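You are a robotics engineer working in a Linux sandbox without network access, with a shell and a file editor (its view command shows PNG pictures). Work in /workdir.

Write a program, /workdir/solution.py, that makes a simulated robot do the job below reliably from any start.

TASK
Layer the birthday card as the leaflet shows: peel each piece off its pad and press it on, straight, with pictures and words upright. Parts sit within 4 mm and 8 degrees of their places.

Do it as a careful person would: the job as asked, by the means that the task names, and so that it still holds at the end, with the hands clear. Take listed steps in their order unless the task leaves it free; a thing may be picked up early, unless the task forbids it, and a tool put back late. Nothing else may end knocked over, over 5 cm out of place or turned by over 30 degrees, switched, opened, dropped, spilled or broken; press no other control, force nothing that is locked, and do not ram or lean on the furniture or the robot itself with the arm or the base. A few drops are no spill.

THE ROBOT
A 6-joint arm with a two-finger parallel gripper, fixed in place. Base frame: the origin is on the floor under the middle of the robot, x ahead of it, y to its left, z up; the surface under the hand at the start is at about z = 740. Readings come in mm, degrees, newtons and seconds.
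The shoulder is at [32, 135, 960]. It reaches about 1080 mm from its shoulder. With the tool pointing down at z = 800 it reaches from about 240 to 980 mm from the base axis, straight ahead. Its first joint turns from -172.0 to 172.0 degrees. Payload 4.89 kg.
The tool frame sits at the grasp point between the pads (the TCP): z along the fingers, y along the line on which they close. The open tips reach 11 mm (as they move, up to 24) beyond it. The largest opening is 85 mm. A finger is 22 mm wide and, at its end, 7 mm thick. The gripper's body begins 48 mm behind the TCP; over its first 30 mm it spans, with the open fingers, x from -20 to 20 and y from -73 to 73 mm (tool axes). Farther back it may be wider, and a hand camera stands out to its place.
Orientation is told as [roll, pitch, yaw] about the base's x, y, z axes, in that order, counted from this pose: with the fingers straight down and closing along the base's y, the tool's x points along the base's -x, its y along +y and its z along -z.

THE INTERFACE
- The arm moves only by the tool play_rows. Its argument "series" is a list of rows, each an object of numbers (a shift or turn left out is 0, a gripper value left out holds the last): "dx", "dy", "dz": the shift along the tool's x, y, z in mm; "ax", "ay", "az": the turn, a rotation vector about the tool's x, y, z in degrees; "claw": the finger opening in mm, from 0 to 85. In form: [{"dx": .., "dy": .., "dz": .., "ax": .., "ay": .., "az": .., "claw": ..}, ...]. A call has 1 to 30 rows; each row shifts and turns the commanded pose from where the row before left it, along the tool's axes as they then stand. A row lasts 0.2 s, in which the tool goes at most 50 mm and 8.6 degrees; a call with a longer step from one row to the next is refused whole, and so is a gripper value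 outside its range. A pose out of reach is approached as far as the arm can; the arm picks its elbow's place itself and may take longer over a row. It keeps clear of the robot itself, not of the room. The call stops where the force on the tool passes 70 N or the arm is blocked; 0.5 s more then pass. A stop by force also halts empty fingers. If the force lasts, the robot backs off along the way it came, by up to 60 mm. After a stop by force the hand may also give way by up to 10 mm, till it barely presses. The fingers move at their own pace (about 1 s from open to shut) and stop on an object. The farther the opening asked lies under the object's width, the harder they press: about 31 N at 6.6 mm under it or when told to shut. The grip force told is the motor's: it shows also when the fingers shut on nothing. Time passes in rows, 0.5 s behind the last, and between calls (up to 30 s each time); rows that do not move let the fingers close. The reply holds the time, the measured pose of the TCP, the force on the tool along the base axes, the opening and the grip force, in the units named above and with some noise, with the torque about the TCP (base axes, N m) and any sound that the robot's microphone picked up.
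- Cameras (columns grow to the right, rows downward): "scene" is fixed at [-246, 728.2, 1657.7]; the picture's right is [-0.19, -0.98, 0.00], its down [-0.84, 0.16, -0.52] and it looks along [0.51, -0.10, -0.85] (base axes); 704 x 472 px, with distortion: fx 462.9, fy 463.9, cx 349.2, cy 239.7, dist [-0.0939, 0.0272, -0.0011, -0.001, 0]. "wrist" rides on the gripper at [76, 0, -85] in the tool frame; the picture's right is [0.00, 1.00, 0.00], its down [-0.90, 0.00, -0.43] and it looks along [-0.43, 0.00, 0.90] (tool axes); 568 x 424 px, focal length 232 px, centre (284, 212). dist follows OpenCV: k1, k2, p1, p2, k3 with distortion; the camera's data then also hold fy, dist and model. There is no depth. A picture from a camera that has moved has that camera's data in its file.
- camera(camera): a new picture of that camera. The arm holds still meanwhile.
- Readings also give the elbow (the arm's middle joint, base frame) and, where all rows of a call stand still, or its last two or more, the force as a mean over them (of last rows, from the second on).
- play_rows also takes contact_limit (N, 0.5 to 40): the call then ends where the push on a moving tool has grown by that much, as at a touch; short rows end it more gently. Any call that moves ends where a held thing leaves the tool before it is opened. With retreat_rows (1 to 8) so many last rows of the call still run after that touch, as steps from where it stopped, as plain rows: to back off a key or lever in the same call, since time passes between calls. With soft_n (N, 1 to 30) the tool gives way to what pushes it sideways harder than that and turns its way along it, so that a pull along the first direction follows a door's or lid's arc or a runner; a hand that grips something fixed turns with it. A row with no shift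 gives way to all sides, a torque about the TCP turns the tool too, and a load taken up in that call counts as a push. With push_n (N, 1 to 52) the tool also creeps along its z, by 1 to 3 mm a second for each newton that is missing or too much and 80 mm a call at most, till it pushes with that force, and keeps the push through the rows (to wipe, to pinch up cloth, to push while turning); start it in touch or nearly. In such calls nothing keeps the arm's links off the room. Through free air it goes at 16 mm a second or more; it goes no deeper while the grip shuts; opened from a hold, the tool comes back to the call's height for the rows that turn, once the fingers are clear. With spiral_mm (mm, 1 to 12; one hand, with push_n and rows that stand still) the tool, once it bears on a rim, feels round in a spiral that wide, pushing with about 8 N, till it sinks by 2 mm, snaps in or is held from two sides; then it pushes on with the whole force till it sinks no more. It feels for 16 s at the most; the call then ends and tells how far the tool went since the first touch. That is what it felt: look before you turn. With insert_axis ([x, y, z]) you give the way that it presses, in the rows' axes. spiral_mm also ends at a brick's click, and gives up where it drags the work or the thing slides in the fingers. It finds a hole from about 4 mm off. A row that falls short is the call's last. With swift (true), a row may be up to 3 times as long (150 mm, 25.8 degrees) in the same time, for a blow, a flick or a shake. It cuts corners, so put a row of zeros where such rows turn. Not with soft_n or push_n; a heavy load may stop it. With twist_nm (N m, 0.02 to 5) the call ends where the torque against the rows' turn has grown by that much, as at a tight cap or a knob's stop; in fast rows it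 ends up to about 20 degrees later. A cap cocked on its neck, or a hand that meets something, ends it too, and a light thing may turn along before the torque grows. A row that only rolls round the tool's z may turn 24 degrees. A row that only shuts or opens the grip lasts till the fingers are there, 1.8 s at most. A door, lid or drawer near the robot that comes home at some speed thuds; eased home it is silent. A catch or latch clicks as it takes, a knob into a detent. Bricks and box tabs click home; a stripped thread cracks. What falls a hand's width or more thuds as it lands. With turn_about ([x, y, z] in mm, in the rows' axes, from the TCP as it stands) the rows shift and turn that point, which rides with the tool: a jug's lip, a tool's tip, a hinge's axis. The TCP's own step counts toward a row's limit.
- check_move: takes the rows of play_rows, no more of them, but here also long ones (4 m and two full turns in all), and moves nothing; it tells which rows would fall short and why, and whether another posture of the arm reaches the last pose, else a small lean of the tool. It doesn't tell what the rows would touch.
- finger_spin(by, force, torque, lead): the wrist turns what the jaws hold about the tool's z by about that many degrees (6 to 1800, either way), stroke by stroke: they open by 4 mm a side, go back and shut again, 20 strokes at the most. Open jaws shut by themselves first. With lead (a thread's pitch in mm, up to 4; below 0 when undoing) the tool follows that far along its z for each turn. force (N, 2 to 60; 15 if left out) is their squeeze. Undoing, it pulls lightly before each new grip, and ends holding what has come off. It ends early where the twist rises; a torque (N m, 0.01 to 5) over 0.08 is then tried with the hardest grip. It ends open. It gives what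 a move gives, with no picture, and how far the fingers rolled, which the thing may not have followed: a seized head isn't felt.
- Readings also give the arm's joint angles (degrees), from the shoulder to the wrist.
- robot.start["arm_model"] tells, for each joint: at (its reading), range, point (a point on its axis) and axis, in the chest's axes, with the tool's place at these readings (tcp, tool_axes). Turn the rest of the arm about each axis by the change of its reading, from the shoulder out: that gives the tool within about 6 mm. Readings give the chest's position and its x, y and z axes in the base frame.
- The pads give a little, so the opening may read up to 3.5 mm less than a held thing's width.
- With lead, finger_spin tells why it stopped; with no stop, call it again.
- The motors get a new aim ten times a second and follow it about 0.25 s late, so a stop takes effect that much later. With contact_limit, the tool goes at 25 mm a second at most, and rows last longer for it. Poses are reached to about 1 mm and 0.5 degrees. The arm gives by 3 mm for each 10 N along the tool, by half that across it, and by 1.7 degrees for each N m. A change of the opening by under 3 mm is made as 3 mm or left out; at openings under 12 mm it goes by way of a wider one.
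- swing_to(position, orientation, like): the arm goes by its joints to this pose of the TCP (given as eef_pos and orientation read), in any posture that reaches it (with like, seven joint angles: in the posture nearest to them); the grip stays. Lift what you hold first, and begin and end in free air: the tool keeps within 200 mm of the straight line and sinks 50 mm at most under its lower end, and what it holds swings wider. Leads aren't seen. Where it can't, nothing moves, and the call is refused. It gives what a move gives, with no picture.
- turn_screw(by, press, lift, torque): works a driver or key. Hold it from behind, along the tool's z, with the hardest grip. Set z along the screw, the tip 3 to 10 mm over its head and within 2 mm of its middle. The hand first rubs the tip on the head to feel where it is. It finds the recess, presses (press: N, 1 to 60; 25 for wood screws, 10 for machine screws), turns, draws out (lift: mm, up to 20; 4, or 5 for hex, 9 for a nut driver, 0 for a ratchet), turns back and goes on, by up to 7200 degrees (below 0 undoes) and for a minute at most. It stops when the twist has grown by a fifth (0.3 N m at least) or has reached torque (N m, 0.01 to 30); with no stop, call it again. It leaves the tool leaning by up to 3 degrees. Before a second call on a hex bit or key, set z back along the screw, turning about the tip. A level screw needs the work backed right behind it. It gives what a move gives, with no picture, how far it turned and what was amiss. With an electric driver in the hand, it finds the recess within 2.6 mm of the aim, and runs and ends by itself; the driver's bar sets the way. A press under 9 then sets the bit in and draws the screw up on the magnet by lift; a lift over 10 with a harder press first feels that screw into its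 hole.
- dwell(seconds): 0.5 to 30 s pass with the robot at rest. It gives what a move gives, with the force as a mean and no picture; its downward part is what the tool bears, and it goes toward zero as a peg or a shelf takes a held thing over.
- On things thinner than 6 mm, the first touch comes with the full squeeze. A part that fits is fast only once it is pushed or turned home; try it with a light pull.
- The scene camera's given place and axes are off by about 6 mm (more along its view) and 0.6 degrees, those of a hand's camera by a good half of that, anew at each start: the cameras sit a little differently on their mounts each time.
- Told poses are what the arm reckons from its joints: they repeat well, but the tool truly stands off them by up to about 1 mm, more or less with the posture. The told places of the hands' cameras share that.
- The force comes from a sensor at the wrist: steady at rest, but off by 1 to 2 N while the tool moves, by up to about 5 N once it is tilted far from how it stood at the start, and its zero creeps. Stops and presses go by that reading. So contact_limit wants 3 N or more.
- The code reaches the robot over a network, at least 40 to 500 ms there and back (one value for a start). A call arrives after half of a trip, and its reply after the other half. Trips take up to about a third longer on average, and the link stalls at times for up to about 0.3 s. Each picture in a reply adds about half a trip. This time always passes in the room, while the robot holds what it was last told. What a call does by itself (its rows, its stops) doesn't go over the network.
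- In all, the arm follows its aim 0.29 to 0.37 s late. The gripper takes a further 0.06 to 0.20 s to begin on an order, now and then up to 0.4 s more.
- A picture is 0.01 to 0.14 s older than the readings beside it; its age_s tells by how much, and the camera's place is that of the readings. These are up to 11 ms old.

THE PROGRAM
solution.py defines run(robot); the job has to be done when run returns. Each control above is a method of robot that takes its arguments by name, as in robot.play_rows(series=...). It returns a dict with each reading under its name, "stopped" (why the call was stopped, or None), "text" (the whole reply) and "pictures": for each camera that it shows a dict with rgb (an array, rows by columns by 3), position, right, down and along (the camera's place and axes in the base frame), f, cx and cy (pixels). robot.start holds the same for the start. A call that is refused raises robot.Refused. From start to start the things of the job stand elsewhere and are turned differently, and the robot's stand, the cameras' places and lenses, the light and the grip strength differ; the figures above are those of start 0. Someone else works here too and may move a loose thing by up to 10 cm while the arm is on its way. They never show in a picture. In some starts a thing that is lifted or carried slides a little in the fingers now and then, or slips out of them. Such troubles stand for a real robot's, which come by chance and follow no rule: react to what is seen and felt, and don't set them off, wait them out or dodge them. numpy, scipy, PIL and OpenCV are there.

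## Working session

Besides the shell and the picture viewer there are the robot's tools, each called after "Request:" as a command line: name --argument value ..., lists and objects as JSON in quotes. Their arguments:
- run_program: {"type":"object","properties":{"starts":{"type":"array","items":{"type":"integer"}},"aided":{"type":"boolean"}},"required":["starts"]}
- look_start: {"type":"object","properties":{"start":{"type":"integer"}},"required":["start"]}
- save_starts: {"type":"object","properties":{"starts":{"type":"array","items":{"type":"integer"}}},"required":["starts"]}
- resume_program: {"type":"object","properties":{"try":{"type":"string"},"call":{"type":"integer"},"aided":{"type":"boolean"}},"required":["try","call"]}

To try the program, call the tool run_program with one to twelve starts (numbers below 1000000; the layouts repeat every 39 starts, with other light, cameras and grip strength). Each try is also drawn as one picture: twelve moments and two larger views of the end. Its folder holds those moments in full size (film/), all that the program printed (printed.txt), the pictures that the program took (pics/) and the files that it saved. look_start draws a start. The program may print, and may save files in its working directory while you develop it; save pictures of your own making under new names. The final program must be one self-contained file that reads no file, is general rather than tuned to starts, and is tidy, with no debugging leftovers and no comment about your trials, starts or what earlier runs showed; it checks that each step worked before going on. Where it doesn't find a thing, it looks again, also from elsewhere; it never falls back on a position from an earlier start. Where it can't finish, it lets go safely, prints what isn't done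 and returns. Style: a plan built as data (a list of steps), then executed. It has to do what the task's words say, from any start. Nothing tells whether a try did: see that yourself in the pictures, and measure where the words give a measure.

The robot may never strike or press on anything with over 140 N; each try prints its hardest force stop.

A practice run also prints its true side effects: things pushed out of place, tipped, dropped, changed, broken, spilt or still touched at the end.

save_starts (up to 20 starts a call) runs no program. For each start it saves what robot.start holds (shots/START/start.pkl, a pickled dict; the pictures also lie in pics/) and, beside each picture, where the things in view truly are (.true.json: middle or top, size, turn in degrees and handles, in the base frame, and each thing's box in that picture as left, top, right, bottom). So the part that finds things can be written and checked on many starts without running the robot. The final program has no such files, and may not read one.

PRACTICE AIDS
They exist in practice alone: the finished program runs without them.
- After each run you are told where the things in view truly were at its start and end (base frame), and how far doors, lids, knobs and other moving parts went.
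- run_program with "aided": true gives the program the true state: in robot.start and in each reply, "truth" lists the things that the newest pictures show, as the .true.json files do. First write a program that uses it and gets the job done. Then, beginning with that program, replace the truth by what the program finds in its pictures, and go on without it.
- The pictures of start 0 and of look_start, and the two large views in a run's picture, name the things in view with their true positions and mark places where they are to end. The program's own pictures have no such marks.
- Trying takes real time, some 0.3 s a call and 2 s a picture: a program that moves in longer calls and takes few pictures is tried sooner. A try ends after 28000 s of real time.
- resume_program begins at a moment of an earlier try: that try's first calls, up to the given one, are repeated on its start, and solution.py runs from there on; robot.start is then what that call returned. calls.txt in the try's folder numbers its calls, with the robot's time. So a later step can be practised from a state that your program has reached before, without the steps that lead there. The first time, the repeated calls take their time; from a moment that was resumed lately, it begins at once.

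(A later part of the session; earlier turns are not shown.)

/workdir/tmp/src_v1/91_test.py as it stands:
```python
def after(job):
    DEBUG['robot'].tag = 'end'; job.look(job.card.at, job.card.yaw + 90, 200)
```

```bash
cd /workdir && cat src/60_job.py src/70_plan.py
```

```text
# The job.

FOUND, CONFIRMED = 0.5, 0.42
CARRY_HEIGHT = 24.0
SQUEEZE, RELEASE_GAP, PRESS_OPENING = 3.0, 5.0, 5.0
LAID_WITHIN, KEPT_WITHIN = (2.5, 5.0), (3.3, 6.5)


class Stage(IntEnum):
    LOOSE = 0
    LAID = 1
    DONE = 2


@dataclass(eq=False)
class Part:
    """One piece: its place on the card, where it is now, and where its pad stands."""
    kind: Kind
    place: np.ndarray
    pose: Pose = None
    pad: Pose = None
    stage: Stage = Stage.LOOSE

    def __str__(self):
        return f"the {self.kind.name} for ({self.place[0]:.0f}, {self.place[1]:.0f})"


@dataclass(frozen=True)
class Hold:
    """The tool's pose in a piece's own frame, the piece's width there and the opening to get at it."""
    at: np.ndarray
    axes: np.ndarray
    width: float
    opening: float

    def tool(self, at, axes):
        return at + axes @ self.at, axes @ self.axes

    def tips(self, at, axes, opening):
        """Points that the fingertips sweep between this opening and the piece."""
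        gaps = np.linspace(self.width + 2, opening + 2 * FINGER_THICKNESS, 5)
        points = [(x, side * gap / 2, tip_reach(self.width)) for side in (-1, 1) for gap in gaps
                  for x in np.linspace(-0.5, 0.5, 5) * FINGER_WIDTH]
        tool_at, tool_axes = self.tool(at, axes)
        return tool_at + np.array(points) @ tool_axes.T


def holds(kind):
    """Ways to hold a kind of piece, the plainest first. Leaning the tool extends the arm's reach."""
    slides = (0.0, 0.25, -0.25) if len(kind.outline) == 4 else (0.0,)
    leans = (0, 8, -8, 16, -16, 24, -24, 32, -32)
    for lean, room, slide, grip, flip in product(leans, (12.0, 6.0), slides, kind.grips, (0, 180)):
        ahead = turn(UP, grip.turn)[:, 0]
        axes = turn(UP, grip.turn + flip) @ turn([0, 1, 0], lean) @ FINGERS_DOWN
        depth = kind.depth - 0.4 * FINGER_WIDTH * np.sin(np.radians(abs(lean)))
        tips = ahead * (grip.shift + slide * abs(ahead[:2] @ kind.size)) - (kind.face + depth) * UP
        yield Hold(tips - axes[:, 2] * tip_reach(grip.width), axes, grip.width, grip.width + room)


class Job:
    """What is known about the kit, and the steps that a plan is made of."""

    def __init__(self, robot):
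        self.robot, self.arm = robot, Arm(robot)
        self.parts = [Part(kind, np.array([x, y, level + kind.face])) for kind, x, y, level in LEAFLET]
        self.mount = np.zeros(6)
        self.card = self.hold = None

    # What lies where.

    def place(self, part):
        return Pose(self.card.world(part.place), self.card.yaw)

    def twins(self, part):
        return [other.pose.at for other in self.parts
                if other is not part and other.kind is part.kind and other.pose]

    def ground(self, points, part):
        """The height of whatever lies under these points, leaving out one part."""
        local = self.card.local(points)
        level = np.where(within(local - spatial(BOARD_MIDDLE), BOARD_SIZE), BOARD_TOP, TABLE_TOP)
        level[within(local, PLATE_SIZE)] = PLATE_TOP
        for size in (CARD_SIZE, *STOP_SPANS):
            level[within(local, size)] = 0.0
        level += self.card.at[2]
        for other in self.parts:
            kind, blocks = other.kind, []
            if other.pad:
                blocks.append((other.pad, PAD_SHARE * kind.size, self.card.at[2] + PAD_TOP))
            if other.pose and other is not part:
                blocks.append((other.pose, kind.size, other.pose.at[2] - kind.face + kind.height))
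            for pose, size, top in blocks:
                level = np.maximum(level, top * within(pose.local(points), size))
        return level

    def resting(self, part, pose):
        """The pose of a part that has sunk from this one as low as its ground lets it."""
        points = part.kind.cover()
        ground = self.ground(Pose(pose.at, pose.yaw).world(points), part)
        *rise, level = linprog(UP, -(spatial(points) + UP), -ground, bounds=(None, None)).x
        slope = np.hypot(*rise) + 1e-9
        tilt = np.array([rise[1], -rise[0], 0.0]) / slope * np.degrees(np.arcsin(min(slope, 0.6)))
        return Pose(np.r_[pose.at[:2], level + part.kind.face], pose.yaw, tuple(tilt))

    def on_card(self, part):
        return within(self.card.local(part.pose.world(part.kind.cover())), CARD_SIZE).any()

    def topmost(self, part):
        """Whether no other part goes on top of this one."""
        return not any(other.place[2] > part.place[2] and distance(other.place, part.place) < 10
                       for other in self.parts)

    def fits(self, part, pose, tolerance):
        place = self.place(part)
        return distance(pose.at, place.at) <= tolerance[0] and abs(wrap(pose.yaw - place.yaw)) <= tolerance[1]

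    # Moving and looking.

    def wrist_turn(self, axes):
        """How far a tool's axes are turned from the middle of the wrist's range over this board."""
        ahead = -axes[:, 0] @ self.card.axes
        return abs(np.degrees(np.arctan2(ahead[0], ahead[1])))

    def travel(self, at, axes, **options):
        """Goes to a pose above the kit; a long turn passes through the middle of the wrist's range."""
        if self.card and axes[:, 0] @ self.arm.axes[:, 0] < -0.5:
            self.arm.move((at + self.arm.at) / 2, turn(UP, self.card.yaw + 90) @ FINGERS_DOWN, **options)
        self.arm.move(at, axes, rest=1, **options)

    def above(self, at, axes, opening):
        """The point over this one at which the fingertips clear the kit."""
        return np.r_[at[:2], self.card.at[2] + CARRY_HEIGHT + tip_reach(opening) + 40 * abs(axes[2, 1])]

    def rise(self):
        """Goes straight up until the fingertips clear the kit."""
        clear = self.above(self.arm.at, self.arm.axes, self.arm.reading["opening"])
        if clear[2] > self.arm.at[2] + 1.0:
            self.arm.move(clear, step=5.0, rest=1)

    def view(self, camera="wrist"):
        view = View(self.robot.camera(camera=camera)["pictures"][camera], camera == "wrist")
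        if camera == "wrist":
            view.mount = self.mount
        if self.card:
            view.balance(self.card)
        return view

    def look(self, point, yaw, height, claw=None):
        """A wrist picture of a point from this far above it; the tool leans if it is out of reach."""
        sideways = np.cross(point, UP) / np.hypot(*point[:2])
        for lean in (0, 10, 20, 30, 40):
            axes = turn(sideways, lean) @ turn(UP, yaw) @ FINGERS_DOWN
            at = point - axes @ (CAMERA_IN_TOOL + [-0.17 * height, 0, height])
            if self.arm.reaches(at, axes):
                self.travel(at, axes, claw=claw)
                return self.view()
        raise Trouble("the camera can't be brought over it")

    def between_fingers(self, view, part, near, shade):
        """Matches a part that shows between the fingers, which shade it."""
        view = copy(view)
        view.last_row, view.gain = view.tones.shape[0] - 2, view.gain * shade
        return spot(view, part.kind, near, (20, 20), 25)

    def in_hand(self):
        """Where the held piece is, going by the hold."""
        at, axes = self.arm.measured()
        axes = axes @ self.hold.axes.T
        return Pose(at - axes @ self.hold.at, np.degrees(np.arctan2(axes[1, 0], axes[0, 0])))

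    def follow_card(self, view):
        """Updates the card's pose within its play. Returns whether it was there."""
        card = fit_card([view], self.card)
        DEBUG['log']('card', DEBUG['card'], card and self.card.local(card.at))  # DEV
        self.card = card or self.card
        return card is not None

    def card_guesses(self):
        """Where the card may be: where it was, then what the cameras show from about the start."""
        yield self.card
        yield find_board(self.view("scene"))
        start = np.r_[self.robot.start["eef_pos"][:2], TABLE_Z + 360]
        for bearing in (0, 25, 50):
            spin = turn(UP, bearing * np.sign(start[0] - start[1]))
            self.travel(spin @ start, spin @ FINGERS_DOWN)
            yield find_board(self.view("scene"))
            yield find_board(self.view())

    def sightings(self, part, views):
        """The best match of a part in each view, the likeliest first."""
        found = []
        for view in views:
            level = self.card.at[2] + PAD_TOP + part.kind.face
            middle = view.points(np.array([[view.picture["cx"], 0.6 * FINGER_ROW]]), level)[0]
            height = view.camera()[0][2] - level
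            found.append(spot(view, part.kind, Pose(middle, self.card.yaw),
                              (0.8 * height, 0.48 * height), taken=self.twins(part)))
        DEBUG['log']('sight', part.kind.name, [(s, self.card.local(p.at)[:2], wrap(p.yaw - self.card.yaw)) for s, p in found])  # DEV
        return [pose for score, pose in sorted(found, key=lambda item: -item[0]) if score > 0.3]

    def board_views(self, stations, height):
        return [self.look(self.card.world(np.add(BOARD_MIDDLE, station)), self.card.yaw + 90, height, 85)
                for station in stations]

    def guesses(self, part):
        """Where a part may be: where it was last, then what ever wider searches turn up."""
        if part.pose:
            yield part.pose
        self.find_card()
        if part.pose:
            yield part.pose
        yield from self.sightings(part, self.board_views([(-230, -10), (0, -10), (230, -10)], 300))
        stations = [(x, y) for y in (-120, 70) for x in (-300, -100, 100, 300)]
        yield from self.sightings(part, self.board_views(stations, 240))[:4]

    # The steps.

    def find_card(self):
        """Finds the board and its card. If they have been moved, all that lies on them went along."""
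        for guess in filter(None, self.card_guesses()):
            view = self.look(guess.world([0, 35]), guess.yaw + 90, 380)
            rough = find_board(view)
            if rough and self.card:
                rough = Pose(np.r_[rough.at[:2], self.card.at[2]], rough.yaw)
            card = rough and fit_card([view], rough, (24, 12, 6), (30, 30, 10))
            if card:
                break
        else:
            raise Trouble("the card is nowhere to be seen")
        old, self.card = self.card, card
        if old and (distance(old.at, card.at) > 3 or abs(wrap(card.yaw - old.yaw)) > 2):
            for part in self.parts:
                part.pose, part.pad = (
                    pose and Pose(card.world(old.local(pose.at)), pose.yaw + card.yaw - old.yaw)
                    for pose in (part.pose, part.pad))

    def calibrate(self):
        """Finds how the wrist camera sits, from views of the card and a touch on it."""
        views = [self.look(self.card.world(aim), self.card.yaw + yaw, height) for aim, yaw, height in
                 (((0, 0), 180, 230), ((70, 0), 90, 180), ((-70, 0), 90, 180), ((0, 0), 0, 230))]
        mount_doubts = (10, 10, 20, 1, 1, 0.5)
        card = fit_card(views, self.card, (24, 12, 5, 2), (30, 30, 10, 10, *mount_doubts))
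        if not card:
            raise Trouble("the views of the card don't agree")
        touch = card.at + tip_reach(30) * UP
        self.travel(touch + 25 * UP, card.axes @ FINGERS_DOWN, claw=30)
        self.arm.move(touch + 8 * UP, step=6.0)
        felt = Pose(card.at + self.arm.feel(touch[2]) * UP, card.yaw)
        self.rise()
        DEBUG['log']('level', card.at, felt.at[2], views[0].mount)  # DEV
        card = fit_card(views, felt, (3, 1.5), (5, 5, 3, 0.02, *mount_doubts))
        if not card:
            raise Trouble("the card's height as felt doesn't agree with its views")
        self.card, self.mount = card, views[0].mount

    def survey(self):
        """Finds the pieces on their pads; of like pieces, the nearest to the card goes first."""
        views = self.board_views([(230, -10), (0, -10), (-230, -10)], 300)
        for kind in dict.fromkeys(part.kind for part in self.parts):
            parts = [part for part in self.parts if part.kind is kind]
            for part in parts:
                part.pose = next(iter(self.sightings(part, views)), None)
            poses = sorted((part.pose for part in parts),
                           key=lambda pose: distance(pose.at, self.card.at) if pose else np.inf)
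            for part, pose in zip(parts, poses):
                part.pose = part.pad = pose

    def locate(self, part):
        """Finds a part in a picture taken from straight above it."""
        kind = part.kind
        for guess in self.guesses(part):
            for yaw in (kind.grips[0].turn, 90 - kind.grips[0].turn):
                guess = self.resting(part, guess)
                view = self.look(guess.at, self.card.yaw + yaw, 170, 70)
                score, pose = self.make_out(view, part, guess)
                DEBUG['seen']('locate', self, part, score, pose)  # DEV
                if score < CONFIRMED:
                    break
                if score > FOUND and distance(pose.at, guess.at) < 15:
                    return self.note(part, pose)
                guess = pose
        raise Trouble("it is nowhere to be seen")

    def make_out(self, view, part, guess):
        """Matches a part near a guess, and again at the height and tilt that it must have there."""
        taken = self.twins(part)
        score, pose = spot(view, part.kind, Pose(guess.at, guess.yaw), (70, 70), taken=taken)
        for _ in range(3):
            rest = self.resting(part, pose)
            if np.allclose(rest.at, pose.at, atol=0.7) and np.allclose(rest.tilt, pose.tilt, atol=3):
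                break
            at = view.points(view.pixels(pose.at[None]), rest.at[2])[0]
            score, pose = spot(view, part.kind, replace(rest, at=at), (9, 9), taken=taken)
        return score, pose

    def note(self, part, pose):
        """Records where a part lies. Finished parts that it may have struck are to be pressed again."""
        part.pose = pose
        if part.pad and distance(pose.at, part.pad.at) < 4 and abs(wrap(pose.yaw - part.pad.yaw)) < 6:
            part.pad = pose
        if not self.on_card(part):
            return
        self.over_card(part)
        if self.fits(part, pose, LAID_WITHIN) and abs(pose.at[2] - self.place(part).at[2]) < 1:
            part.stage = Stage.LAID
        for other in filter(self.topmost, self.parts):
            reach = part.kind.radius + other.kind.radius + FINGER_WIDTH
            if other.stage == Stage.DONE and distance(other.pose.at, pose.at) < reach:
                other.stage = Stage.LAID

    def choose_hold(self, part):
        """The plainest hold in reach that has room for the fingers, else the one with most room."""
        at, axes = part.pose.at, part.pose.axes
        best, refused, spare = None, [], part.kind.depth + 0.6
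        for hold in holds(part.kind):
            tool_at, tool_axes = hold.tool(at, axes)
            if max(self.wrist_turn(tool_axes), self.wrist_turn(self.card.axes @ hold.axes)) > 115:
                continue
            tips = hold.tips(at, axes, hold.opening)
            lack = max(0.0, (self.ground(tips, part) + 0.3 - tips[:, 2]).max())
            if (best and lack > best[0] - 0.2) or any(np.allclose(hold.axes, a) for a in refused):
                continue
            if not self.arm.reaches(self.above(tool_at, tool_axes, hold.width), tool_axes):
                refused.append(hold.axes)
                continue
            best = lack, replace(hold, at=hold.at + lack * UP)
            if lack <= spare:
                break
        DEBUG['log']('hold', best and (best[0], best[1].at, best[1].width, best[1].opening), 'tilt', np.degrees(np.arccos(min(1, axes[2, 2]))))  # DEV
        if not best or best[0] > spare + 1.5:
            raise Trouble("the fingers can't get at it")
        return best[1]

    def peel(self, part):
        """Takes a part by its edges and lifts it off what it lies on."""
        arm = self.arm
        self.hold = hold = self.choose_hold(part)
        at, axes = hold.tool(part.pose.at, part.pose.axes)
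        self.travel(self.above(at, axes, hold.width), axes, claw=hold.opening)
        arm.move(at + (part.kind.height + part.kind.depth + 3) * UP, step=8.0)
        if all(arm.move(at, step=2.5, limit=TOUCH_FORCE + 1) for _ in range(2)):
            if arm.measured()[0][2] > at[2] + part.kind.depth + 1.2:
                raise Trouble("a finger came down on something")
        else:
            arm.settle(at)
        arm.claw(hold.width + 3, hold.width - SQUEEZE)
        if not arm.grips():
            arm.claw(hold.width - 2 * SQUEEZE)
        DEBUG['log']('grip', arm.reading['opening'], arm.reading['grasp_force'], arm.measured()[0] - at)  # DEV
        if not arm.grips() or abs(arm.reading["opening"] - hold.width) > 5:
            raise Trouble("the fingers didn't close on it")
        if self.on_card(part):
            self.work_loose(part)
        arm.holding = True
        self.rise()
        if not arm.grips():
            raise Trouble("it stayed behind")

    def work_loose(self, part):
        """Slides a gripped part to where there is most room, since its glue may have taken."""
        arm, pose = self.arm, part.pose
        points = np.r_[pose.world(part.kind.cover()) - part.kind.face * UP,
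                       self.hold.tips(pose.at, pose.axes, self.hold.width)]

        def overlap(way):
            return sum(np.maximum(self.ground(points + far * way, part) - points[:, 2] - 1, 0).sum()
                       for far in (4, 8, 12))

        way = min((turn(UP, self.card.yaw + angle)[:, 0] for angle in (90, 270, 0, 180)), key=overlap)
        arm.move(arm.at + 7 * way + 0.4 * UP, step=1.0)
        part.pose = replace(pose, at=pose.at + 7 * way)
        arm.lift(6, step=2.0, rest=1)
        card = fit_card([self.view()], self.card, (8.0, 1.5), (5.0, 5.0, 3.0, 20.0))
        DEBUG['log']('loose', way @ self.card.axes, card and self.card.local(card.at))  # DEV
        if card and card.at[2] > self.card.at[2] + 3:
            arm.lift(-6, step=2.0)
            raise Trouble("it sticks to the card")

    def hover(self, part):
        """Brings the held part over its place and takes a picture."""
        at, axes = self.hold.tool(self.place(part).at, self.card.axes)
        try:
            self.travel(self.above(at, axes, self.hold.width), axes, step=20.0)
        finally:
            part.pose = self.in_hand()
        if not self.arm.grips():
            raise Trouble("it slipped out of the fingers")
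        return self.view()

    def carry(self, part):
        """Brings the held part over its place, and looks how it sits in the fingers."""
        view = self.hover(part)
        if not self.follow_card(view):
            self.over_card(part)
            view = self.hover(part)
        score, pose = self.between_fingers(view, part, part.pose, 0.68)
        DEBUG['seen']('hand', self, part, score, pose)  # DEV
        slid = distance(pose.at, part.pose.at) > 1.5 or abs(wrap(pose.yaw - part.pose.yaw)) > 3
        if score > CONFIRMED and slid:
            DEBUG['log']('SLID', part.pose.local(pose.at), pose.yaw - part.pose.yaw)  # DEV
            at, axes = self.arm.measured()
            self.hold = replace(self.hold, at=pose.local(at), axes=pose.axes.T @ axes)

    def lower(self, part):
        """Sinks until the part or the fingertips touch down."""
        arm, hold, place = self.arm, self.hold, self.place(part)
        at, axes = hold.tool(place.at, place.axes)
        tips = hold.tips(place.at, place.axes, hold.width)
        at = at + max(0.0, (self.ground(tips, part) - tips[:, 2]).max()) * UP
        if distance(at, arm.at) > 3:
            self.travel(self.above(at, axes, hold.width), axes)
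        part.pose = place
        arm.move(at + 5 * UP, axes, step=5.0, rest=1)
        arm.settle(np.r_[at[:2], arm.measured()[0][2]])
        arm.feel(at[2])
        DEBUG['log']('lower', arm.measured()[0] - at)  # DEV
        if not arm.grips():
            raise Trouble("it slipped out of the fingers")

    def release(self, part):
        """Lets go, backs off and looks that the part lies in its place, not on a finger."""
        arm, hold, down = self.arm, self.hold, self.arm.measured()[0]
        arm.holding = False
        for _ in range(5):
            arm.claw(hold.width + RELEASE_GAP)
            self.rise()
            view = self.view()
            self.follow_card(view)
            score, pose = self.between_fingers(view, part, self.place(part), 0.85)
            DEBUG['seen']('laid', self, part, score, pose)  # DEV
            if score > CONFIRMED and self.fits(part, pose, LAID_WITHIN):
                part.pose = pose
                return
            held_score, held = self.between_fingers(view, part, self.in_hand(), 0.68)
            if held_score < max(score, 0.35) or distance(held.at, self.in_hand().at) > 7:
                return self.check(part, LAID_WITHIN)
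            DEBUG['log']('CLING', held_score)  # DEV
            arm.move(down + UP, step=4.0)
            arm.claw(hold.width - SQUEEZE)
        raise Trouble("it clings to a finger")

    def press(self, part):
        """Presses a part on with the fingertips, until it is seen to stay put as they leave it."""
        arm, kind, axes = self.arm, part.kind, self.card.axes @ FINGERS_DOWN
        self.travel(self.above(part.pose.at, axes, PRESS_OPENING), axes, claw=PRESS_OPENING + 12)
        arm.claw(PRESS_OPENING)
        for _ in range(5):
            aside = self.card.axes[:, 0]
            touch = arm.press(part.pose.at + (kind.height - kind.face + tip_reach(PRESS_OPENING)) * UP)
            arm.slide_off(touch, aside)
            self.rise()
            arm.move(arm.at + aside * kind.size[0] / 2, step=10.0, rest=1)
            view = self.view()
            self.follow_card(view)
            score, pose = self.between_fingers(view, part, part.pose, 0.9)
            DEBUG['seen']('pressed', self, part, score, pose)  # DEV
            shift = distance(pose.at, part.pose.at) if score > CONFIRMED else np.inf
            if shift < 1.8 or view.washes_out(kind):
                return
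            DEBUG['log']('MOVED', shift, score)  # DEV
            if shift < 7:
                part.pose = pose
            else:
                arm.rub(touch, aside)
        raise Trouble("it doesn't stay down")

    def over_card(self, part):
        """A view of a part's place with an end of the card; the card is sought anew if it is gone."""
        x, y, level = part.place
        for height in (max(150, 3.3 * part.kind.radius), 230):
            aim = [x or min(0.0, 0.46 * height - 98), y, level]
            view = self.look(self.card.world(aim), self.card.yaw + part.kind.grips[0].turn, height,
                             None if self.arm.holding else 70)
            if self.follow_card(view):
                return view
            self.find_card()
        raise Trouble("the card's edges don't show")

    def check(self, part, tolerance):
        """Looks from above that a part lies in its place."""
        kind, view = part.kind, self.over_card(part)
        score, pose = spot(view, kind, self.place(part), (20, 20), taken=self.twins(part))
        DEBUG['seen']('check', self, part, score, pose)  # DEV
        if score > CONFIRMED and self.fits(part, pose, tolerance):
            part.pose = pose
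        elif not view.washes_out(kind):
            raise Trouble("it doesn't lie in its place")

    def confirm(self, part):
        """Marks a part as done if it still lies in its place after the press."""
        self.check(part, KEPT_WITHIN)
        part.stage = Stage.DONE

    def let_go(self):
        """Sets down what the fingers may hold and lifts them clear of the kit."""
        arm, raised = self.arm, self.arm.holding
        arm.holding = False
        if arm.grips():
            if raised:
                arm.feel(self.card.at[2] + TABLE_TOP + tip_reach(arm.reading["opening"]))
            arm.claw(min(85.0, arm.reading["opening"] + RELEASE_GAP + 2))
        if self.card:
            self.rise()

    def withdraw(self):
        self.let_go()
        self.arm.move([*self.arm.at[:2], max(self.arm.at[2], TABLE_Z + 200)])


# The plan.

TRIES = 6


@dataclass(frozen=True)
class Step:
    """An action of the job; one on a part is left out if the part is already at the stage it serves."""
    action: Callable
    part: Part = None
    serves: Stage = Stage.DONE


def make_plan(job):
    def laying(part):
        return [Step(action, part, Stage.LAID)
                for action in (Job.locate, Job.peel, Job.carry, Job.lower, Job.release)]

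    def fixing(part):
        return [Step(Job.press, part), Step(Job.confirm, part)]

    plan = [Step(Job.find_card), Step(Job.calibrate), Step(Job.survey)]
    for part in job.parts:
        plan += laying(part) + fixing(part)
    for part in filter(job.topmost, job.parts):
        plan += fixing(part)
    return plan


def execute(job, plan):
    """Takes the steps in order. After one that fails, the steps of its part begin again."""
    index, failures = 0, Counter()
    while index < len(plan):
        step, part = plan[index], plan[index].part
        index += 1
        if part and part.stage >= step.serves:
            continue
        try:
            DEBUG['step'](job, step)  # DEV
            step.action(job, *([part] if part else []))
        except (Trouble, job.robot.Refused) as trouble:
            print(f"{step.action.__name__} failed on {part or 'the kit'}: {trouble}")
            DEBUG['log']('fail', trouble)  # DEV
            if part:
                part.stage = Stage.LOOSE
            failures[part] += 1
            if failures[part] == TRIES:
                return
            job.let_go()
            index = [other.part for other in plan].index(part)


def run(robot):
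    job = Job(robot)
    DEBUG['job'] = job  # DEV
    try:
        execute(job, make_plan(job))
        job.withdraw()
    except (Trouble, robot.Refused) as trouble:
        print(f"The hand could not get clear: {trouble}")
    left = [str(part) for part in job.parts if part.stage < Stage.DONE]
    print("Not done: " + "; ".join(left) if left else "The card is finished.")
```

```bash
cd /workdir && cat src/90_dev.py src/91_test.py; ls runs | tail -12
```

```text
# ---- dev hooks (never in the final file)
import pickle, re, time
_run = run
class Proxy:
    def __init__(s, r): s.r = r; s.start = r.start; s.Refused = r.Refused; s.truth = r.start.get('truth'); s.n = 0; s.tag = ''; s.hook = None
    def check_move(s, **k): return s.r.check_move(**k)
    def play_rows(s, **k):
        r = s.hook(s, k) if s.hook else None
        r = r or s.r.play_rows(**k); s.truth = r.get('truth') or s.truth; return r
    def camera(s, camera):
        r = s.r.camera(camera=camera); s.truth = r.get('truth'); j = DEBUG['job']
        pickle.dump(dict(pic=r['pictures'][camera], truth=s.truth, mount=j.mount, card=j.card and (j.card.at, j.card.yaw), last={k: v for k, v in j.arm.reading.items() if k not in ('pictures', 'truth')}), open(f'{s.n:03d}_{s.tag}.pkl', 'wb')); s.n += 1
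        return r
def fmt(x):
    if isinstance(x, (float, np.floating)): return '%.2f' % x if abs(x) < 1 else '%.1f' % x
    if isinstance(x, (list, tuple, np.ndarray)): return '[' + ' '.join(fmt(y) for y in x) + ']'
    return str(x)
def log(*a):
    t = ' '.join(fmt(x) for x in a); open('log.txt', 'a').write(t + '\n')
    if str(a[0]).isupper(): print(DEBUG['robot'].tag, t)
def true_of(part, at):
    T = [t for t in DEBUG['robot'].truth or [] if part.kind.name.split()[0] in t['name']]
    return min(T, key=lambda t: distance(t['centre'], at)) if T else None
def seen(tag, job, part, score, pose):
    t = true_of(part, pose.at); p = job.place(part)
    log(tag, 'pic', DEBUG['robot'].n - 1, score, 'vs place', p.local(pose.at), wrap(pose.yaw - p.yaw), *(('vs truth', (pose.at - t['centre']) @ job.card.axes, wrap(pose.yaw - t['yaw']), 'tilt', t['tilt']) if t else ()))
def step(job, st):
    r = DEBUG['robot']; r.tag = st.action.__name__ + ('_%d' % job.parts.index(st.part) if st.part else ''); log('--', r.tag, st.part or '', job.arm.reading['t'], 'cpu', time.process_time())
    if 'inject' in globals(): inject(job, st)
def run(robot):
    DEBUG.update(robot=Proxy(robot), log=log, seen=seen, step=step)
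    if 'before' in globals(): before()
    _run(DEBUG['robot'])
    if 'after' in globals(): after(DEBUG['job'])
TILT = True
def report(job, tag):
    r = DEBUG['robot']; r.tag = tag; job.look(job.card.at, job.card.yaw + 90, 200, 70)
    T = r.truth; c = [t for t in T if 'blank' in t['name']][0]; C = Pose(np.array(c['centre']), c['yaw']); out = []; worst = [0, 0]
    for p in job.parts:
        t = true_of(p, C.world(p.place))
        if not t: out.append((str(p), None)); continue
        e = distance(t['centre'], C.world(p.place)); y = abs(wrap(t['yaw'] - c['yaw'])); z = t['foot_top_z'][0] - c['foot_top_z'][1] - p.place[2] + p.kind.face
        worst = [max(worst[0], e), max(worst[1], y)]
        if e > 3 or y > 5 or t['tilt'] > 2 or abs(z) > 1.1: out.append((str(p), e, y, t['tilt'], z))
    log('END', 'worst', worst, 'card tilt', c['tilt'], out)
def after(job):
    r = DEBUG['robot']; a = job.arm
    if not r.truth: return
    report(job, 'end')
    if not TILT or any(p.stage < 2 for p in job.parts): return
    def rel():
        c = [t for t in r.truth if 'blank' in t['name']][0]
        return c['tilt'], sum(1 for t in r.truth if t['name'].split()[-1] not in ('board', 'leaflet', 'blank')), [t['name'] for t in r.truth if t['name'].split()[-1] not in ('board', 'leaflet') and abs(t['tilt'] - c['tilt']) > 3]
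    at = job.parts[2].pose.at + (tip_reach(56) - 3.2) * UP; R = job.card.axes @ FINGERS_DOWN
    job.travel(at + 30 * UP, R, claw=62); a.move(at, step=3, rest=1); a.settle(at); a.claw(59, 53)
    a.lift(5, step=2); a.lift(150, step=15); r.tag = 'up'; job.view()
    a.move(a.at, turn(job.card.axes[:, 0], 75) @ a.axes, rest=8); log('TILT', *rel())
036_start14
037_start14
038_start14
039_start14
040_start14
041_start14
042_start2
042_start3
042_start31
042_start4
042_start5
042_start6
```

```bash
cd /workdir && cat exp/lab.py exp/mk.sh tmp/calls.py tmp/v.py; ls runs/042_start2 | head -20; wc runs/042_start2/log.txt
```

```text
# ---- lab harness (practice only, needs aided)
import pickle
def fmt(x):
    if isinstance(x, (float, np.floating)): return '%.2f' % x if abs(x) < 1 else '%.1f' % x
    if isinstance(x, (list, tuple, np.ndarray)): return '[' + ' '.join(fmt(y) for y in x) + ']'
    return str(x)
def P(*a): print(' '.join(fmt(x) for x in a))
class Lab:
    def __init__(s, robot):
        s.r = robot; s.a = Arm(robot); s.n = 0; s.T = None
    def begin(s, claw=70):
        s.a.lift(40, claw=claw); s.pic()
        b = s.t('board'); s.yaw = b['yaw']; s.card = Pose(Pose(np.array(b['centre']), b['yaw']).world([0, -55, 9.0]), b['yaw'])
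    def pic(s, name=None):
        r = s.r.camera(camera='wrist'); s.T = r.get('truth'); s.a.reading = {**s.a.reading, 'truth': s.T}
        if name: pickle.dump(dict(pic=r['pictures']['wrist'], truth=s.T), open(f'{s.n:03d}_{name}.pkl', 'wb')); s.n += 1
        return r['pictures']['wrist']
    def t(s, name, near=None):
        T = [t for t in (s.a.reading.get('truth') or s.T) if name in t['name']]
        near = s.a.at if near is None else s.card.world(near)
        return min(T, key=lambda t: distance(t['centre'], near)) if T else None
    def rel(s, name, near=None):
        t = s.t(name, near)
        return t and '%s(%.0f %.0f z%d y%.0f t%d)' % (name[:6], *s.card.local(t['centre'])[:2], t['foot_top_z'][0] - 761, wrap(t['yaw'] - s.yaw), t['tilt'])
    def F(s): return np.array(s.a.reading.get('mean force', s.a.reading['contact_force'])) @ s.card.axes
    def tcp(s): return s.card.local(s.a.measured()[0]) - tip_reach(s.a.reading['opening']) * UP
    def over(s, xy, z=120, yaw=0, claw=70):
        s.a.move(s.card.world([*xy, z]), turn(UP, s.yaw + yaw) @ FINGERS_DOWN, claw=claw, rest=1)
    def grab(s, name, near, width, tips, gturn=0, room=10):
        """tips: height of the fingertips over the card's face"""
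        t = s.t(name, near); a = s.a; s.w = width
        at = np.r_[t['centre'][:2], 761.3 + tips + tip_reach(width)]; R = turn(UP, s.yaw + wrap(t['yaw'] - s.yaw, 180) + gturn) @ FINGERS_DOWN
        a.move(at + 25 * UP, R, claw=width + room, rest=2); a.move(at + 6 * UP, step=8); a.move(at, step=2.5, rest=1); a.settle(at)
        a.claw(width + 3, width - 3)
    def open(s): s.a.claw(s.w + 6); s.a.lift(25, step=6)
    def down(s, xy, tips, yaw=None):
        a = s.a; at = s.card.world([*xy, 0.3 + tips + tip_reach(s.w)]); R = None if yaw is None else turn(UP, s.yaw + yaw) @ FINGERS_DOWN
        a.move(np.r_[at[:2], a.at[2]], R, step=20, rest=1); a.move(at + 4 * UP, step=5, rest=1); a.move(at, step=1.5, rest=1); a.settle(at)
    def press(s, xy, top, force=9.0, rest=5):
        a = s.a; at = s.card.world([*xy, top + tip_reach(5)])
        a.move(at + 20 * UP, claw=5, rest=3); a.move(at + 4 * UP, step=3, rest=3); idle = a.push(); e = a.feel(at[2])
        a.lift(-force * GIVE_PER_NEWTON, step=1.0, rest=rest); f = a.push() - idle
        a.move([*a.at[:2], at[2] + e + 1.6], step=1.5, rest=1); a.move(a.at + s.card.axes @ [3, 0, .3], step=1); a.lift(22, step=5)
        return f
    def look(L, xy): L.over(xy, 150); L.pic()
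    def where(L, name, xy): t = L.t(name, xy); return L.card.local(t['centre'])[:2], t['foot_top_z'][0] - 761
    def lifttest(L):
        a = L.a; at = a.at.copy(); a.lift(4.5, step=2, rest=2); t = L.t('blank'); b = t['foot_top_z'][1] > 762
        a.move(at + UP, step=2, rest=1); return b
    def test(L, tag, name, xy, w, under='blank', way=(1, 0), above=0.7, gturn=0, shear=True):
        a = L.a; L.look(xy); xy, z = L.where(name, xy)
        L.grab(name, xy, w, z + above, gturn); s0 = L.rel(name); u0 = L.rel(under); f0 = L.F()
        at = a.at.copy(); a.lift(4.5, step=2, rest=2)
        bonded = L.t('blank')['foot_top_z'][1] > 762
        P(tag, 'BONDED' if bonded else 'free', s0, u0, f0, '->', L.rel(name), L.rel(under))
        if bonded:
            a.move(at, step=2, rest=2); a.settle(at); fs = []
            if not shear: return bonded
            for i in range(10):
                a.move(a.at + L.card.axes @ [.8 * way[0], .8 * way[1], 0], rest=2); fs.append(L.F()[:2] @ way)
            a.lift(4.5, step=2, rest=2); P('   shear', fs, L.rel(name), L.rel(under), L.rel('blank'))
        a.lift(20, step=5)
        return bonded
    def fetch(L, name, xy, w, tips=0.5, gturn=0): L.look(xy); L.grab(name, xy, w, tips, gturn); L.a.lift(24, step=5)
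    def drop(L, xy, z=24): L.a.move(L.card.world([*xy, z + tip_reach(L.w)]), step=20, rest=1); L.a.claw(L.w + 8)
    def on_card(L):
        T = L.a.reading.get('truth') or L.T; c = [t for t in T if 'blank' in t['name']][0]
        return [(t['name'][:6], int(round(np.linalg.norm(np.subtract(t['centre'], c['centre'])))), t['tilt']) for t in T if t['name'].split()[-1] not in ('board', 'leaflet')]
    def tilttest(L, xy=(-56, 12)):
        a = L.a; L.over((0, 0), 150); L.pic('flat'); P('flat', L.on_card())
        t = L.t('floral', xy); at = np.r_[t['centre'][:2], 761.3 + 0.7 + tip_reach(56)]; R = turn(UP, t['yaw']) @ FINGERS_DOWN
        a.move(at + 30 * UP, R, claw=62, rest=2); a.move(at + 8 * UP, step=8); a.move(at, step=2.5, rest=1); a.settle(at); a.claw(59, 53)
        a.lift(5, step=2, rest=1); a.lift(150, step=15, rest=1); L.pic('up'); P('up', L.rel('blank'))
        a.move(a.at, turn(L.card.axes[:, 0], 75) @ a.axes, rest=5); L.pic('tilt'); P('tilt', L.on_card())
        L.r.play_rows(series=[{'dz': d} for d in (25, -25, 0, 25, -25, 0)] + [{'dy': d} for d in (30, -30, 0, 30, -30, 0, 0, 0)]); L.pic('shaken'); P('shaken', L.on_card())
    def take(L, name, xy, w, above=1.4, gturn=0):
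        a = L.a; L.look(xy); t = L.t(name, xy); xy, z = L.where(name, xy); L.w = w
        at = np.r_[t['centre'][:2], 761.3 + z + above + tip_reach(w)]; R = turn(UP, L.yaw + gturn + (wrap(t['yaw'] - L.yaw, 180) if name != 'rose' else 0)) @ FINGERS_DOWN
        a.move(at + 25 * UP, R, claw=w + 8, rest=2); a.move(at, step=3, rest=1); a.settle(at); a.claw(w + 3, w - 3)
        if z < 2: a.move(a.at + L.card.axes @ [-5 * np.sign(xy[0] + .1), 0, 0], step=1.5)
        a.lift(24, step=5)
    def touch(L, xy, above=1.4, yaw=None):
        a = L.a; at = L.card.world([*xy, 0.3 + above + tip_reach(L.w)]); R = None if yaw is None else turn(UP, L.yaw + yaw) @ FINGERS_DOWN
        a.move(np.r_[at[:2], a.at[2]], R, step=20, rest=1); a.move(at + 5 * UP, step=5, rest=3); L.idle = L.F(); a.settle(np.r_[at[:2], a.measured()[0][2]])
        return a.feel(at[2])
    def exact(L, at, R):
        a = L.a
        for _ in range(4):
            m, Rm = a.measured(); lack = at - m
            if np.linalg.norm(lack) < .45: break
            aim = a.at + lack; a.move(aim, R @ Rm.T @ a.axes if np.linalg.norm(lack) > 3 else None, rest=1); a.at = aim
        a.at, a.axes = at.copy(), R
    def slidetest(L, items):
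        a = L.a; rel = lambda: [L.where(n, xy)[0] - L.where('blank', (0, 0))[0] for n, xy in items]
        L.look((0, -20)); before = rel(); c0 = L.where('blank', (0, 0))[0]
        t = L.t('floral', (0, 12)); at = np.r_[t['centre'][:2], 761.3 + 0.7 + tip_reach(56)]; R = turn(UP, t['yaw']) @ FINGERS_DOWN
        a.move(at + 30 * UP, R, claw=62, rest=2); a.move(at, step=3, rest=1); a.settle(at); a.claw(59, 53)
        a.lift(4, step=2); a.move(at + L.card.axes @ [0, -170, 150], step=25)
        ok = L.t('blank')['centre'][2] > 800
        a.move(a.at, turn(L.card.axes[:, 0], -55) @ R, rest=2); a.move(a.at, R)
        a.move(at + 6 * UP, R, step=25, rest=2)
        for k in range(14):
            t = L.t('blank'); c = L.where('blank', (0, 0))[0]
            if t['foot_top_z'][1] <= 761: break
            jig = np.random.uniform(-.5, .5, 3) * (k > 1)
            aim = np.r_[(a.at - L.card.axes @ [*(c * .8 + jig[:2]), 0])[:2], at[2] + (4 if k == 0 else -.4)]
            a.move(aim, turn(UP, jig[2] - .7 * wrap(t['yaw'] - L.yaw)) @ a.axes, step=2, rest=1); a.at = aim
        a.claw(62); a.lift(25, step=6)
        L.look((0, -20)); after = rel()
        if not ok: L.press((0, 12), 12); return L.slidetest(items)
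        return ['held' if np.linalg.norm(p - q) < 3 else 'LOOSE%d' % np.linalg.norm(p - q) for p, q in zip(before, after)], L.rel('blank')
    def bear(L, force):
        a = L.a
        for _ in range(4):
            lack = force - (L.F() - L.idle)[2]
            if lack < .8: break
            a.lift(-lack * .42, step=1, rest=4)
    def retake(L, xy, tips=1.4):
        """rose, wherever it lies on the card; leaves it gripped along y"""
        a = L.a; L.look(xy); p, z = L.where('rose', xy)
        if L.t('rose', xy)['tilt'] > 20: return False
        if z < 2 and p[1] > -38:
            at = L.card.world([p[0], p[1] - 5, .3 + 1.4 + tip_reach(19.5)]); R = turn(UP, L.yaw + 90) @ FINGERS_DOWN; L.w = 19.5
            a.move(at + 25 * UP, R, claw=28, rest=2); a.move(at, step=3, rest=1); a.claw(22.5, 16.5)
            a.move(at + L.card.axes @ [0, -20, .8], step=4); L.open()
        L.take('rose', xy, 19.5, tips); return True
    def toppress(L, xy, force, claw=5, top=9, off=(0, 0), exit='up', rest=4, lean=0, up=1.5):
        a = L.a; p = L.where('rose', xy)[0]; R = turn(UP, L.yaw) @ turn([0, 1, 0], lean) @ FINGERS_DOWN
        at = L.card.world([*(p + off), top + .3]) - R[:, 2] * tip_reach(claw)
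        a.move(at + 12 * UP, R, claw=claw, rest=4); a.move(at + 2.5 * UP, step=3, rest=3); L.idle = L.F(); a.settle(np.r_[at[:2], a.measured()[0][2]])
        for i in range(20):
            f = (L.F() - L.idle)[2]
            if f > force - .6: break
            aim = a.at - UP * (min(1.0, force * .3) if f < 1 else (force - f) * .42); a.move(aim, step=1, rest=rest); a.at = aim
        out = [L.F() - L.idle, L.tcp()[2]]; z = a.measured()[0][2]
        a.move([*a.at[:2], z + 1.8], step=up, rest=1)
        if exit == 'side': a.move(a.at + L.card.axes @ [3, 0, .3], step=1)
        a.lift(10, step=3, rest=1)
        if L.where('rose', xy)[1] > 1:
            out.append('CLING')
        return out
#!/bin/bash
cd /workdir; cat src/[1-8]*.py exp/lab.py exp/$1.py > solution.py
import sys,re
d=sys.argv[1]; calls=[(int(l.split()[0]),float(l.split()[1])) for l in open(d+'/calls.txt') if l[0].isdigit()]
out=[]
for l in open(d+'/log.txt'):
    if l.startswith('--') and re.search(sys.argv[2],l):
        t=float(l.split()[-3]); out.append('%s:%d'%(l.split()[1],max([c for c,tt in calls if tt<=t+0.05] or [0])))
print(' '.join(out))
import pickle,glob,numpy as np,cv2
def load(f): return pickle.load(open(f,'rb'))
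def proj(p,X):
    d=np.asarray(X,float)-p['position'];z=d@p['along']
    return np.stack([p['cx']+p['f']*(d@p['right'])/z,p['cy']+p['f']*(d@p['down'])/z],-1)
def ortho(p,c,u,v,w,h,s):
    a=(np.arange(int(w*s))+.5)/s-w/2;b=h/2-(np.arange(int(h*s))+.5)/s
    X=np.array(c,float)+a[None,:,None]*np.array(u)+b[:,None,None]*np.array(v)
    m=proj(p,X).astype(np.float32)
    return cv2.remap(p['rgb'],m[...,0],m[...,1],cv2.INTER_CUBIC)
def save(n,im): cv2.imwrite(n,np.ascontiguousarray(im[...,::-1]) if im.ndim==3 else im)
def grid(g,n):
    g=list(g)
    while len(g)%n: g.append(g[0]*0)
    return np.vstack([np.hstack(g[i:i+n]) for i in range(0,len(g),n)])
000_find_card.pkl
001_find_card.pkl
002_calibrate.pkl
003_calibrate.pkl
004_calibrate.pkl
005_calibrate.pkl
006_survey.pkl
007_survey.pkl
008_survey.pkl
009_locate_0.pkl
010_carry_0.pkl
011_release_0.pkl
012_press_0.pkl
013_confirm_0.pkl
014_locate_1.pkl
015_carry_1.pkl
016_release_1.pkl
017_press_1.pkl
018_confirm_1.pkl
019_locate_2.pkl
  387  4413 22660 runs/042_start2/log.txt
```

```bash
cd /workdir && awk '/-- locate_11/{f=1} f' runs/042_start2/log.txt | grep -v '^card' | cut -c1-190 | head -120
```

```text
-- locate_11 the bow for (0, 52) 592.5 cpu 33.8
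locate pic 66 0.84 vs place [315.4 -68.1 3.0] -0.04 vs truth [-0.26 -1.7 1.2] -0.07 tilt 0
-- peel_11 the bow for (0, 52) 596.9 cpu 33.9
hold [0.00 [0.00 2.5 16.5] 39 51.0] tilt 0.00
grip 38.8 17.7 [-0.46 0.27 0.20]
-- carry_11 the bow for (0, 52) 609.4 cpu 33.9
hand pic 71 0.76 vs place [0.13 -2.9 25.1] -1.4 vs truth [-0.49 -3.8 4.3] -1.5 tilt 0
SLID [-0.50 -2.5 0.00] -1.4
-- lower_11 the bow for (0, 52) 624.2 cpu 35.4
stop stopped in row 8: the force on the tool changed by as much a [284.1 681.3 785.0]
stop stopped in row 4: the force on the tool changed by as much a [284.2 681.3 785.0]
lower [0.41 0.27 1.2]
-- release_11 the bow for (0, 52) 634.2 cpu 35.4
laid pic 72 0.82 vs place [0.00 2.5 0.00] 2.8 vs truth [0.63 -1.9 1.2] 1.2 tilt 0
-- press_11 the bow for (0, 52) 637.5 cpu 35.5
stop stopped in row 9: the force on the tool changed by as much a [282.2 679.2 792.4]
press -0.31 8.3 4.4
pressed pic 73 0.74 vs place [-1.4 3.4 0.00] 0.77 vs truth [-0.95 -0.46 1.2] -0.23 tilt 0
MOVED 2.1 0.74
stop stopped in row 8: the force on the tool changed by as much a [281.9 681.3 792.5]
press -0.21 8.9 3.6
pressed pic 74 0.72 vs place [-1.9 3.9 0.00] 0.77 vs truth [-1.5 0.03 1.2] -0.23 tilt 0
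-- confirm_11 the bow for (0, 52) 672.9 cpu 35.8
check pic 75 0.79 vs place [0.00 4.0 0.00] 1.4 vs truth [0.16 -0.67 1.2] 0.28 tilt 0
fail it doesn't lie in its place
-- locate_11 the bow for (0, 52) 676.7 cpu 35.9
locate pic 76 0.79 vs place [0.39 4.2 0.00] 2.3 vs truth [0.55 -0.44 1.2] 1.2 tilt 0
-- peel_11 the bow for (0, 52) 685.9 cpu 37.3
hold [1.3 [0.00 2.5 17.8] 39 51.0] tilt 0.00
grip 39.1 17.4 [-0.07 0.27 -0.20]
loose [-0.00 1.0 0.00] [0.52 0.00 -1.2]
-- carry_11 the bow for (0, 52) 702.9 cpu 37.4
stop stopped in row 5: the held thing left the tool; the commande [305.9 704.2 909.8]
fail it slipped out of the fingers
-- locate_11 the bow for (0, 52) 711.7 cpu 38.6
locate pic 84 0.82 vs place [46.1 42.9 -3.8] -7.0 vs truth [-1.6 -1.7 2.3] 174.0 tilt 162
locate pic 85 0.86 vs place [47.0 43.9 -6.0] 0.07 vs truth [-0.73 -0.71 0.16] -179.0 tilt 162
-- peel_11 the bow for (0, 52) 717.0 cpu 39.0
hold [1.9 [0.00 8.6 20.0] 39 51.0] tilt 0.00
grip 39.1 18.5 [0.06 0.02 -0.17]
-- carry_11 the bow for (0, 52) 730.1 cpu 39.1
hand pic 86 0.72 vs place [-0.87 0.41 21.6] 0.16 vs truth [0.17 -0.83 -0.23] -179.9 tilt 162
-- lower_11 the bow for (0, 52) 732.0 cpu 39.2
stop stopped in row 10: the force on the tool changed by as much  [286.0 683.4 785.9]
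lower [0.08 -0.04 -0.27]
-- release_11 the bow for (0, 52) 737.0 cpu 39.2
laid pic 87 0.81 vs place [-0.00 -2.5 0.00] 0.00 vs truth [0.28 -1.3 1.2] -180.0 tilt 180
check pic 90 0.83 vs place [0.00 -2.5 0.00] -1.4 vs truth [-0.14 -1.4 1.2] 178.5 tilt 180
fail it doesn't lie in its place
-- locate_11 the bow for (0, 52) 748.0 cpu 40.7
locate pic 91 0.80 vs place [0.47 -2.3 0.00] -1.3 vs truth [0.33 -1.1 1.2] 178.6 tilt 180
-- press_11 the bow for (0, 52) 757.3 cpu 42.1
stop stopped in row 9: the force on the tool changed by as much a [278.4 676.4 792.6]
press -0.11 8.9 4.0
pressed pic 95 0.26 vs place [4.3 -10.8 0.00] 26.7 vs truth [-18.5 -8.5 -14.8] -153.3 tilt 180
MOVED inf 0.26
stop stopped in row 8: the force on the tool changed by as much a [278.0 675.6 792.8]
press 0.09 9.5 4.0
pressed pic 96 0.19 vs place [2.3 -3.3 0.00] -2.9 vs truth [-21.2 -1.7 -14.8] 177.2 tilt 180
MOVED inf 0.19
stop stopped in row 9: the force on the tool changed by as much a [278.9 675.9 792.6]
press -0.11 8.7 4.0
pressed pic 97 0.26 vs place [5.0 -10.1 0.00] 26.7 vs truth [-17.8 -7.7 -14.8] -152.3 tilt 180
MOVED inf 0.26
stop stopped in row 8: the force on the tool changed by as much a [278.6 675.8 792.7]
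press -0.01 9.1 4.0
pressed pic 98 0.19 vs place [2.3 -3.8 0.00] -4.3 vs truth [-26.2 -1.5 -8.8] 175.8 tilt 140
MOVED inf 0.19
stop stopped in row 9: the force on the tool changed by as much a [278.6 675.6 792.6]
press -0.11 8.9 3.6
pressed pic 99 0.17 vs place [2.3 -2.3 0.00] -8.5 vs truth [-24.0 -0.66 -10.8] 171.5 tilt 154
MOVED inf 0.17
fail it doesn't stay down
-- locate_11 the bow for (0, 52) 900.5 cpu 42.9
locate pic 100 0.19 vs place [11.7 15.1 0.00] 5.6 vs truth [-22.4 -40.5 -62.8] 94.6 tilt 160
locate pic 102 0.23 vs place [-4.5 26.9 -0.73] 0.04 vs truth [-38.9 -29.8 -63.6] 85.0 tilt 148
sight bow [[0.23 [-19.1 -67.4] 5.6] [0.30 [60.3 139.3] 0.00] [0.28 [93.0 140.9] 0.00]]
sight bow [[0.15 [-202.0 -110.7] -9.8] [0.23 [-13.8 -71.4] 7.0] [0.25 [96.5 5.7] 84.4] [0.20 [370.8 -102.8] 16.9] [0.18 [-369.7 198.0] 14.1] [0.25 [52.9 141.5] 0.00] [0.28 [90.3 142.0] 0.00]
fail it is nowhere to be seen
-- locate_11 the bow for (0, 52) 943.5 cpu 46.1
locate pic 114 0.18 vs place [12.2 15.3 0.00] 5.7 vs truth [-27.8 -41.4 -59.8] 17.6 tilt 116
locate pic 116 0.19 vs place [12.4 14.6 0.00] 5.6 vs truth [-27.1 -41.1 -59.8] 12.6 tilt 116
sight bow [[0.22 [-99.5 9.6] -83.0] [0.29 [59.9 139.7] 0.00] [0.28 [64.8 141.3] 0.00]]
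sight bow [[0.20 [-369.3 -102.7] -15.5] [0.25 [-13.8 -71.8] 5.6] [0.23 [15.2 -72.0] -7.0] [0.19 [370.7 -103.4] 15.5] [0.19 [-363.5 188.8] 0.00] [0.27 [84.2 140.6] 0.00] [0.29 [63.5 142.0] 0.
fail it is nowhere to be seen
END worst [249.7 6.0] card tilt 0 [[the bow for (0, 52) 38.2 6.0 116 78.0] [the rose for (-73, -41) 249.7 0.00 0 3.0] [the rose for (73, -41) 105.5 0.00 0 3.0]]
```

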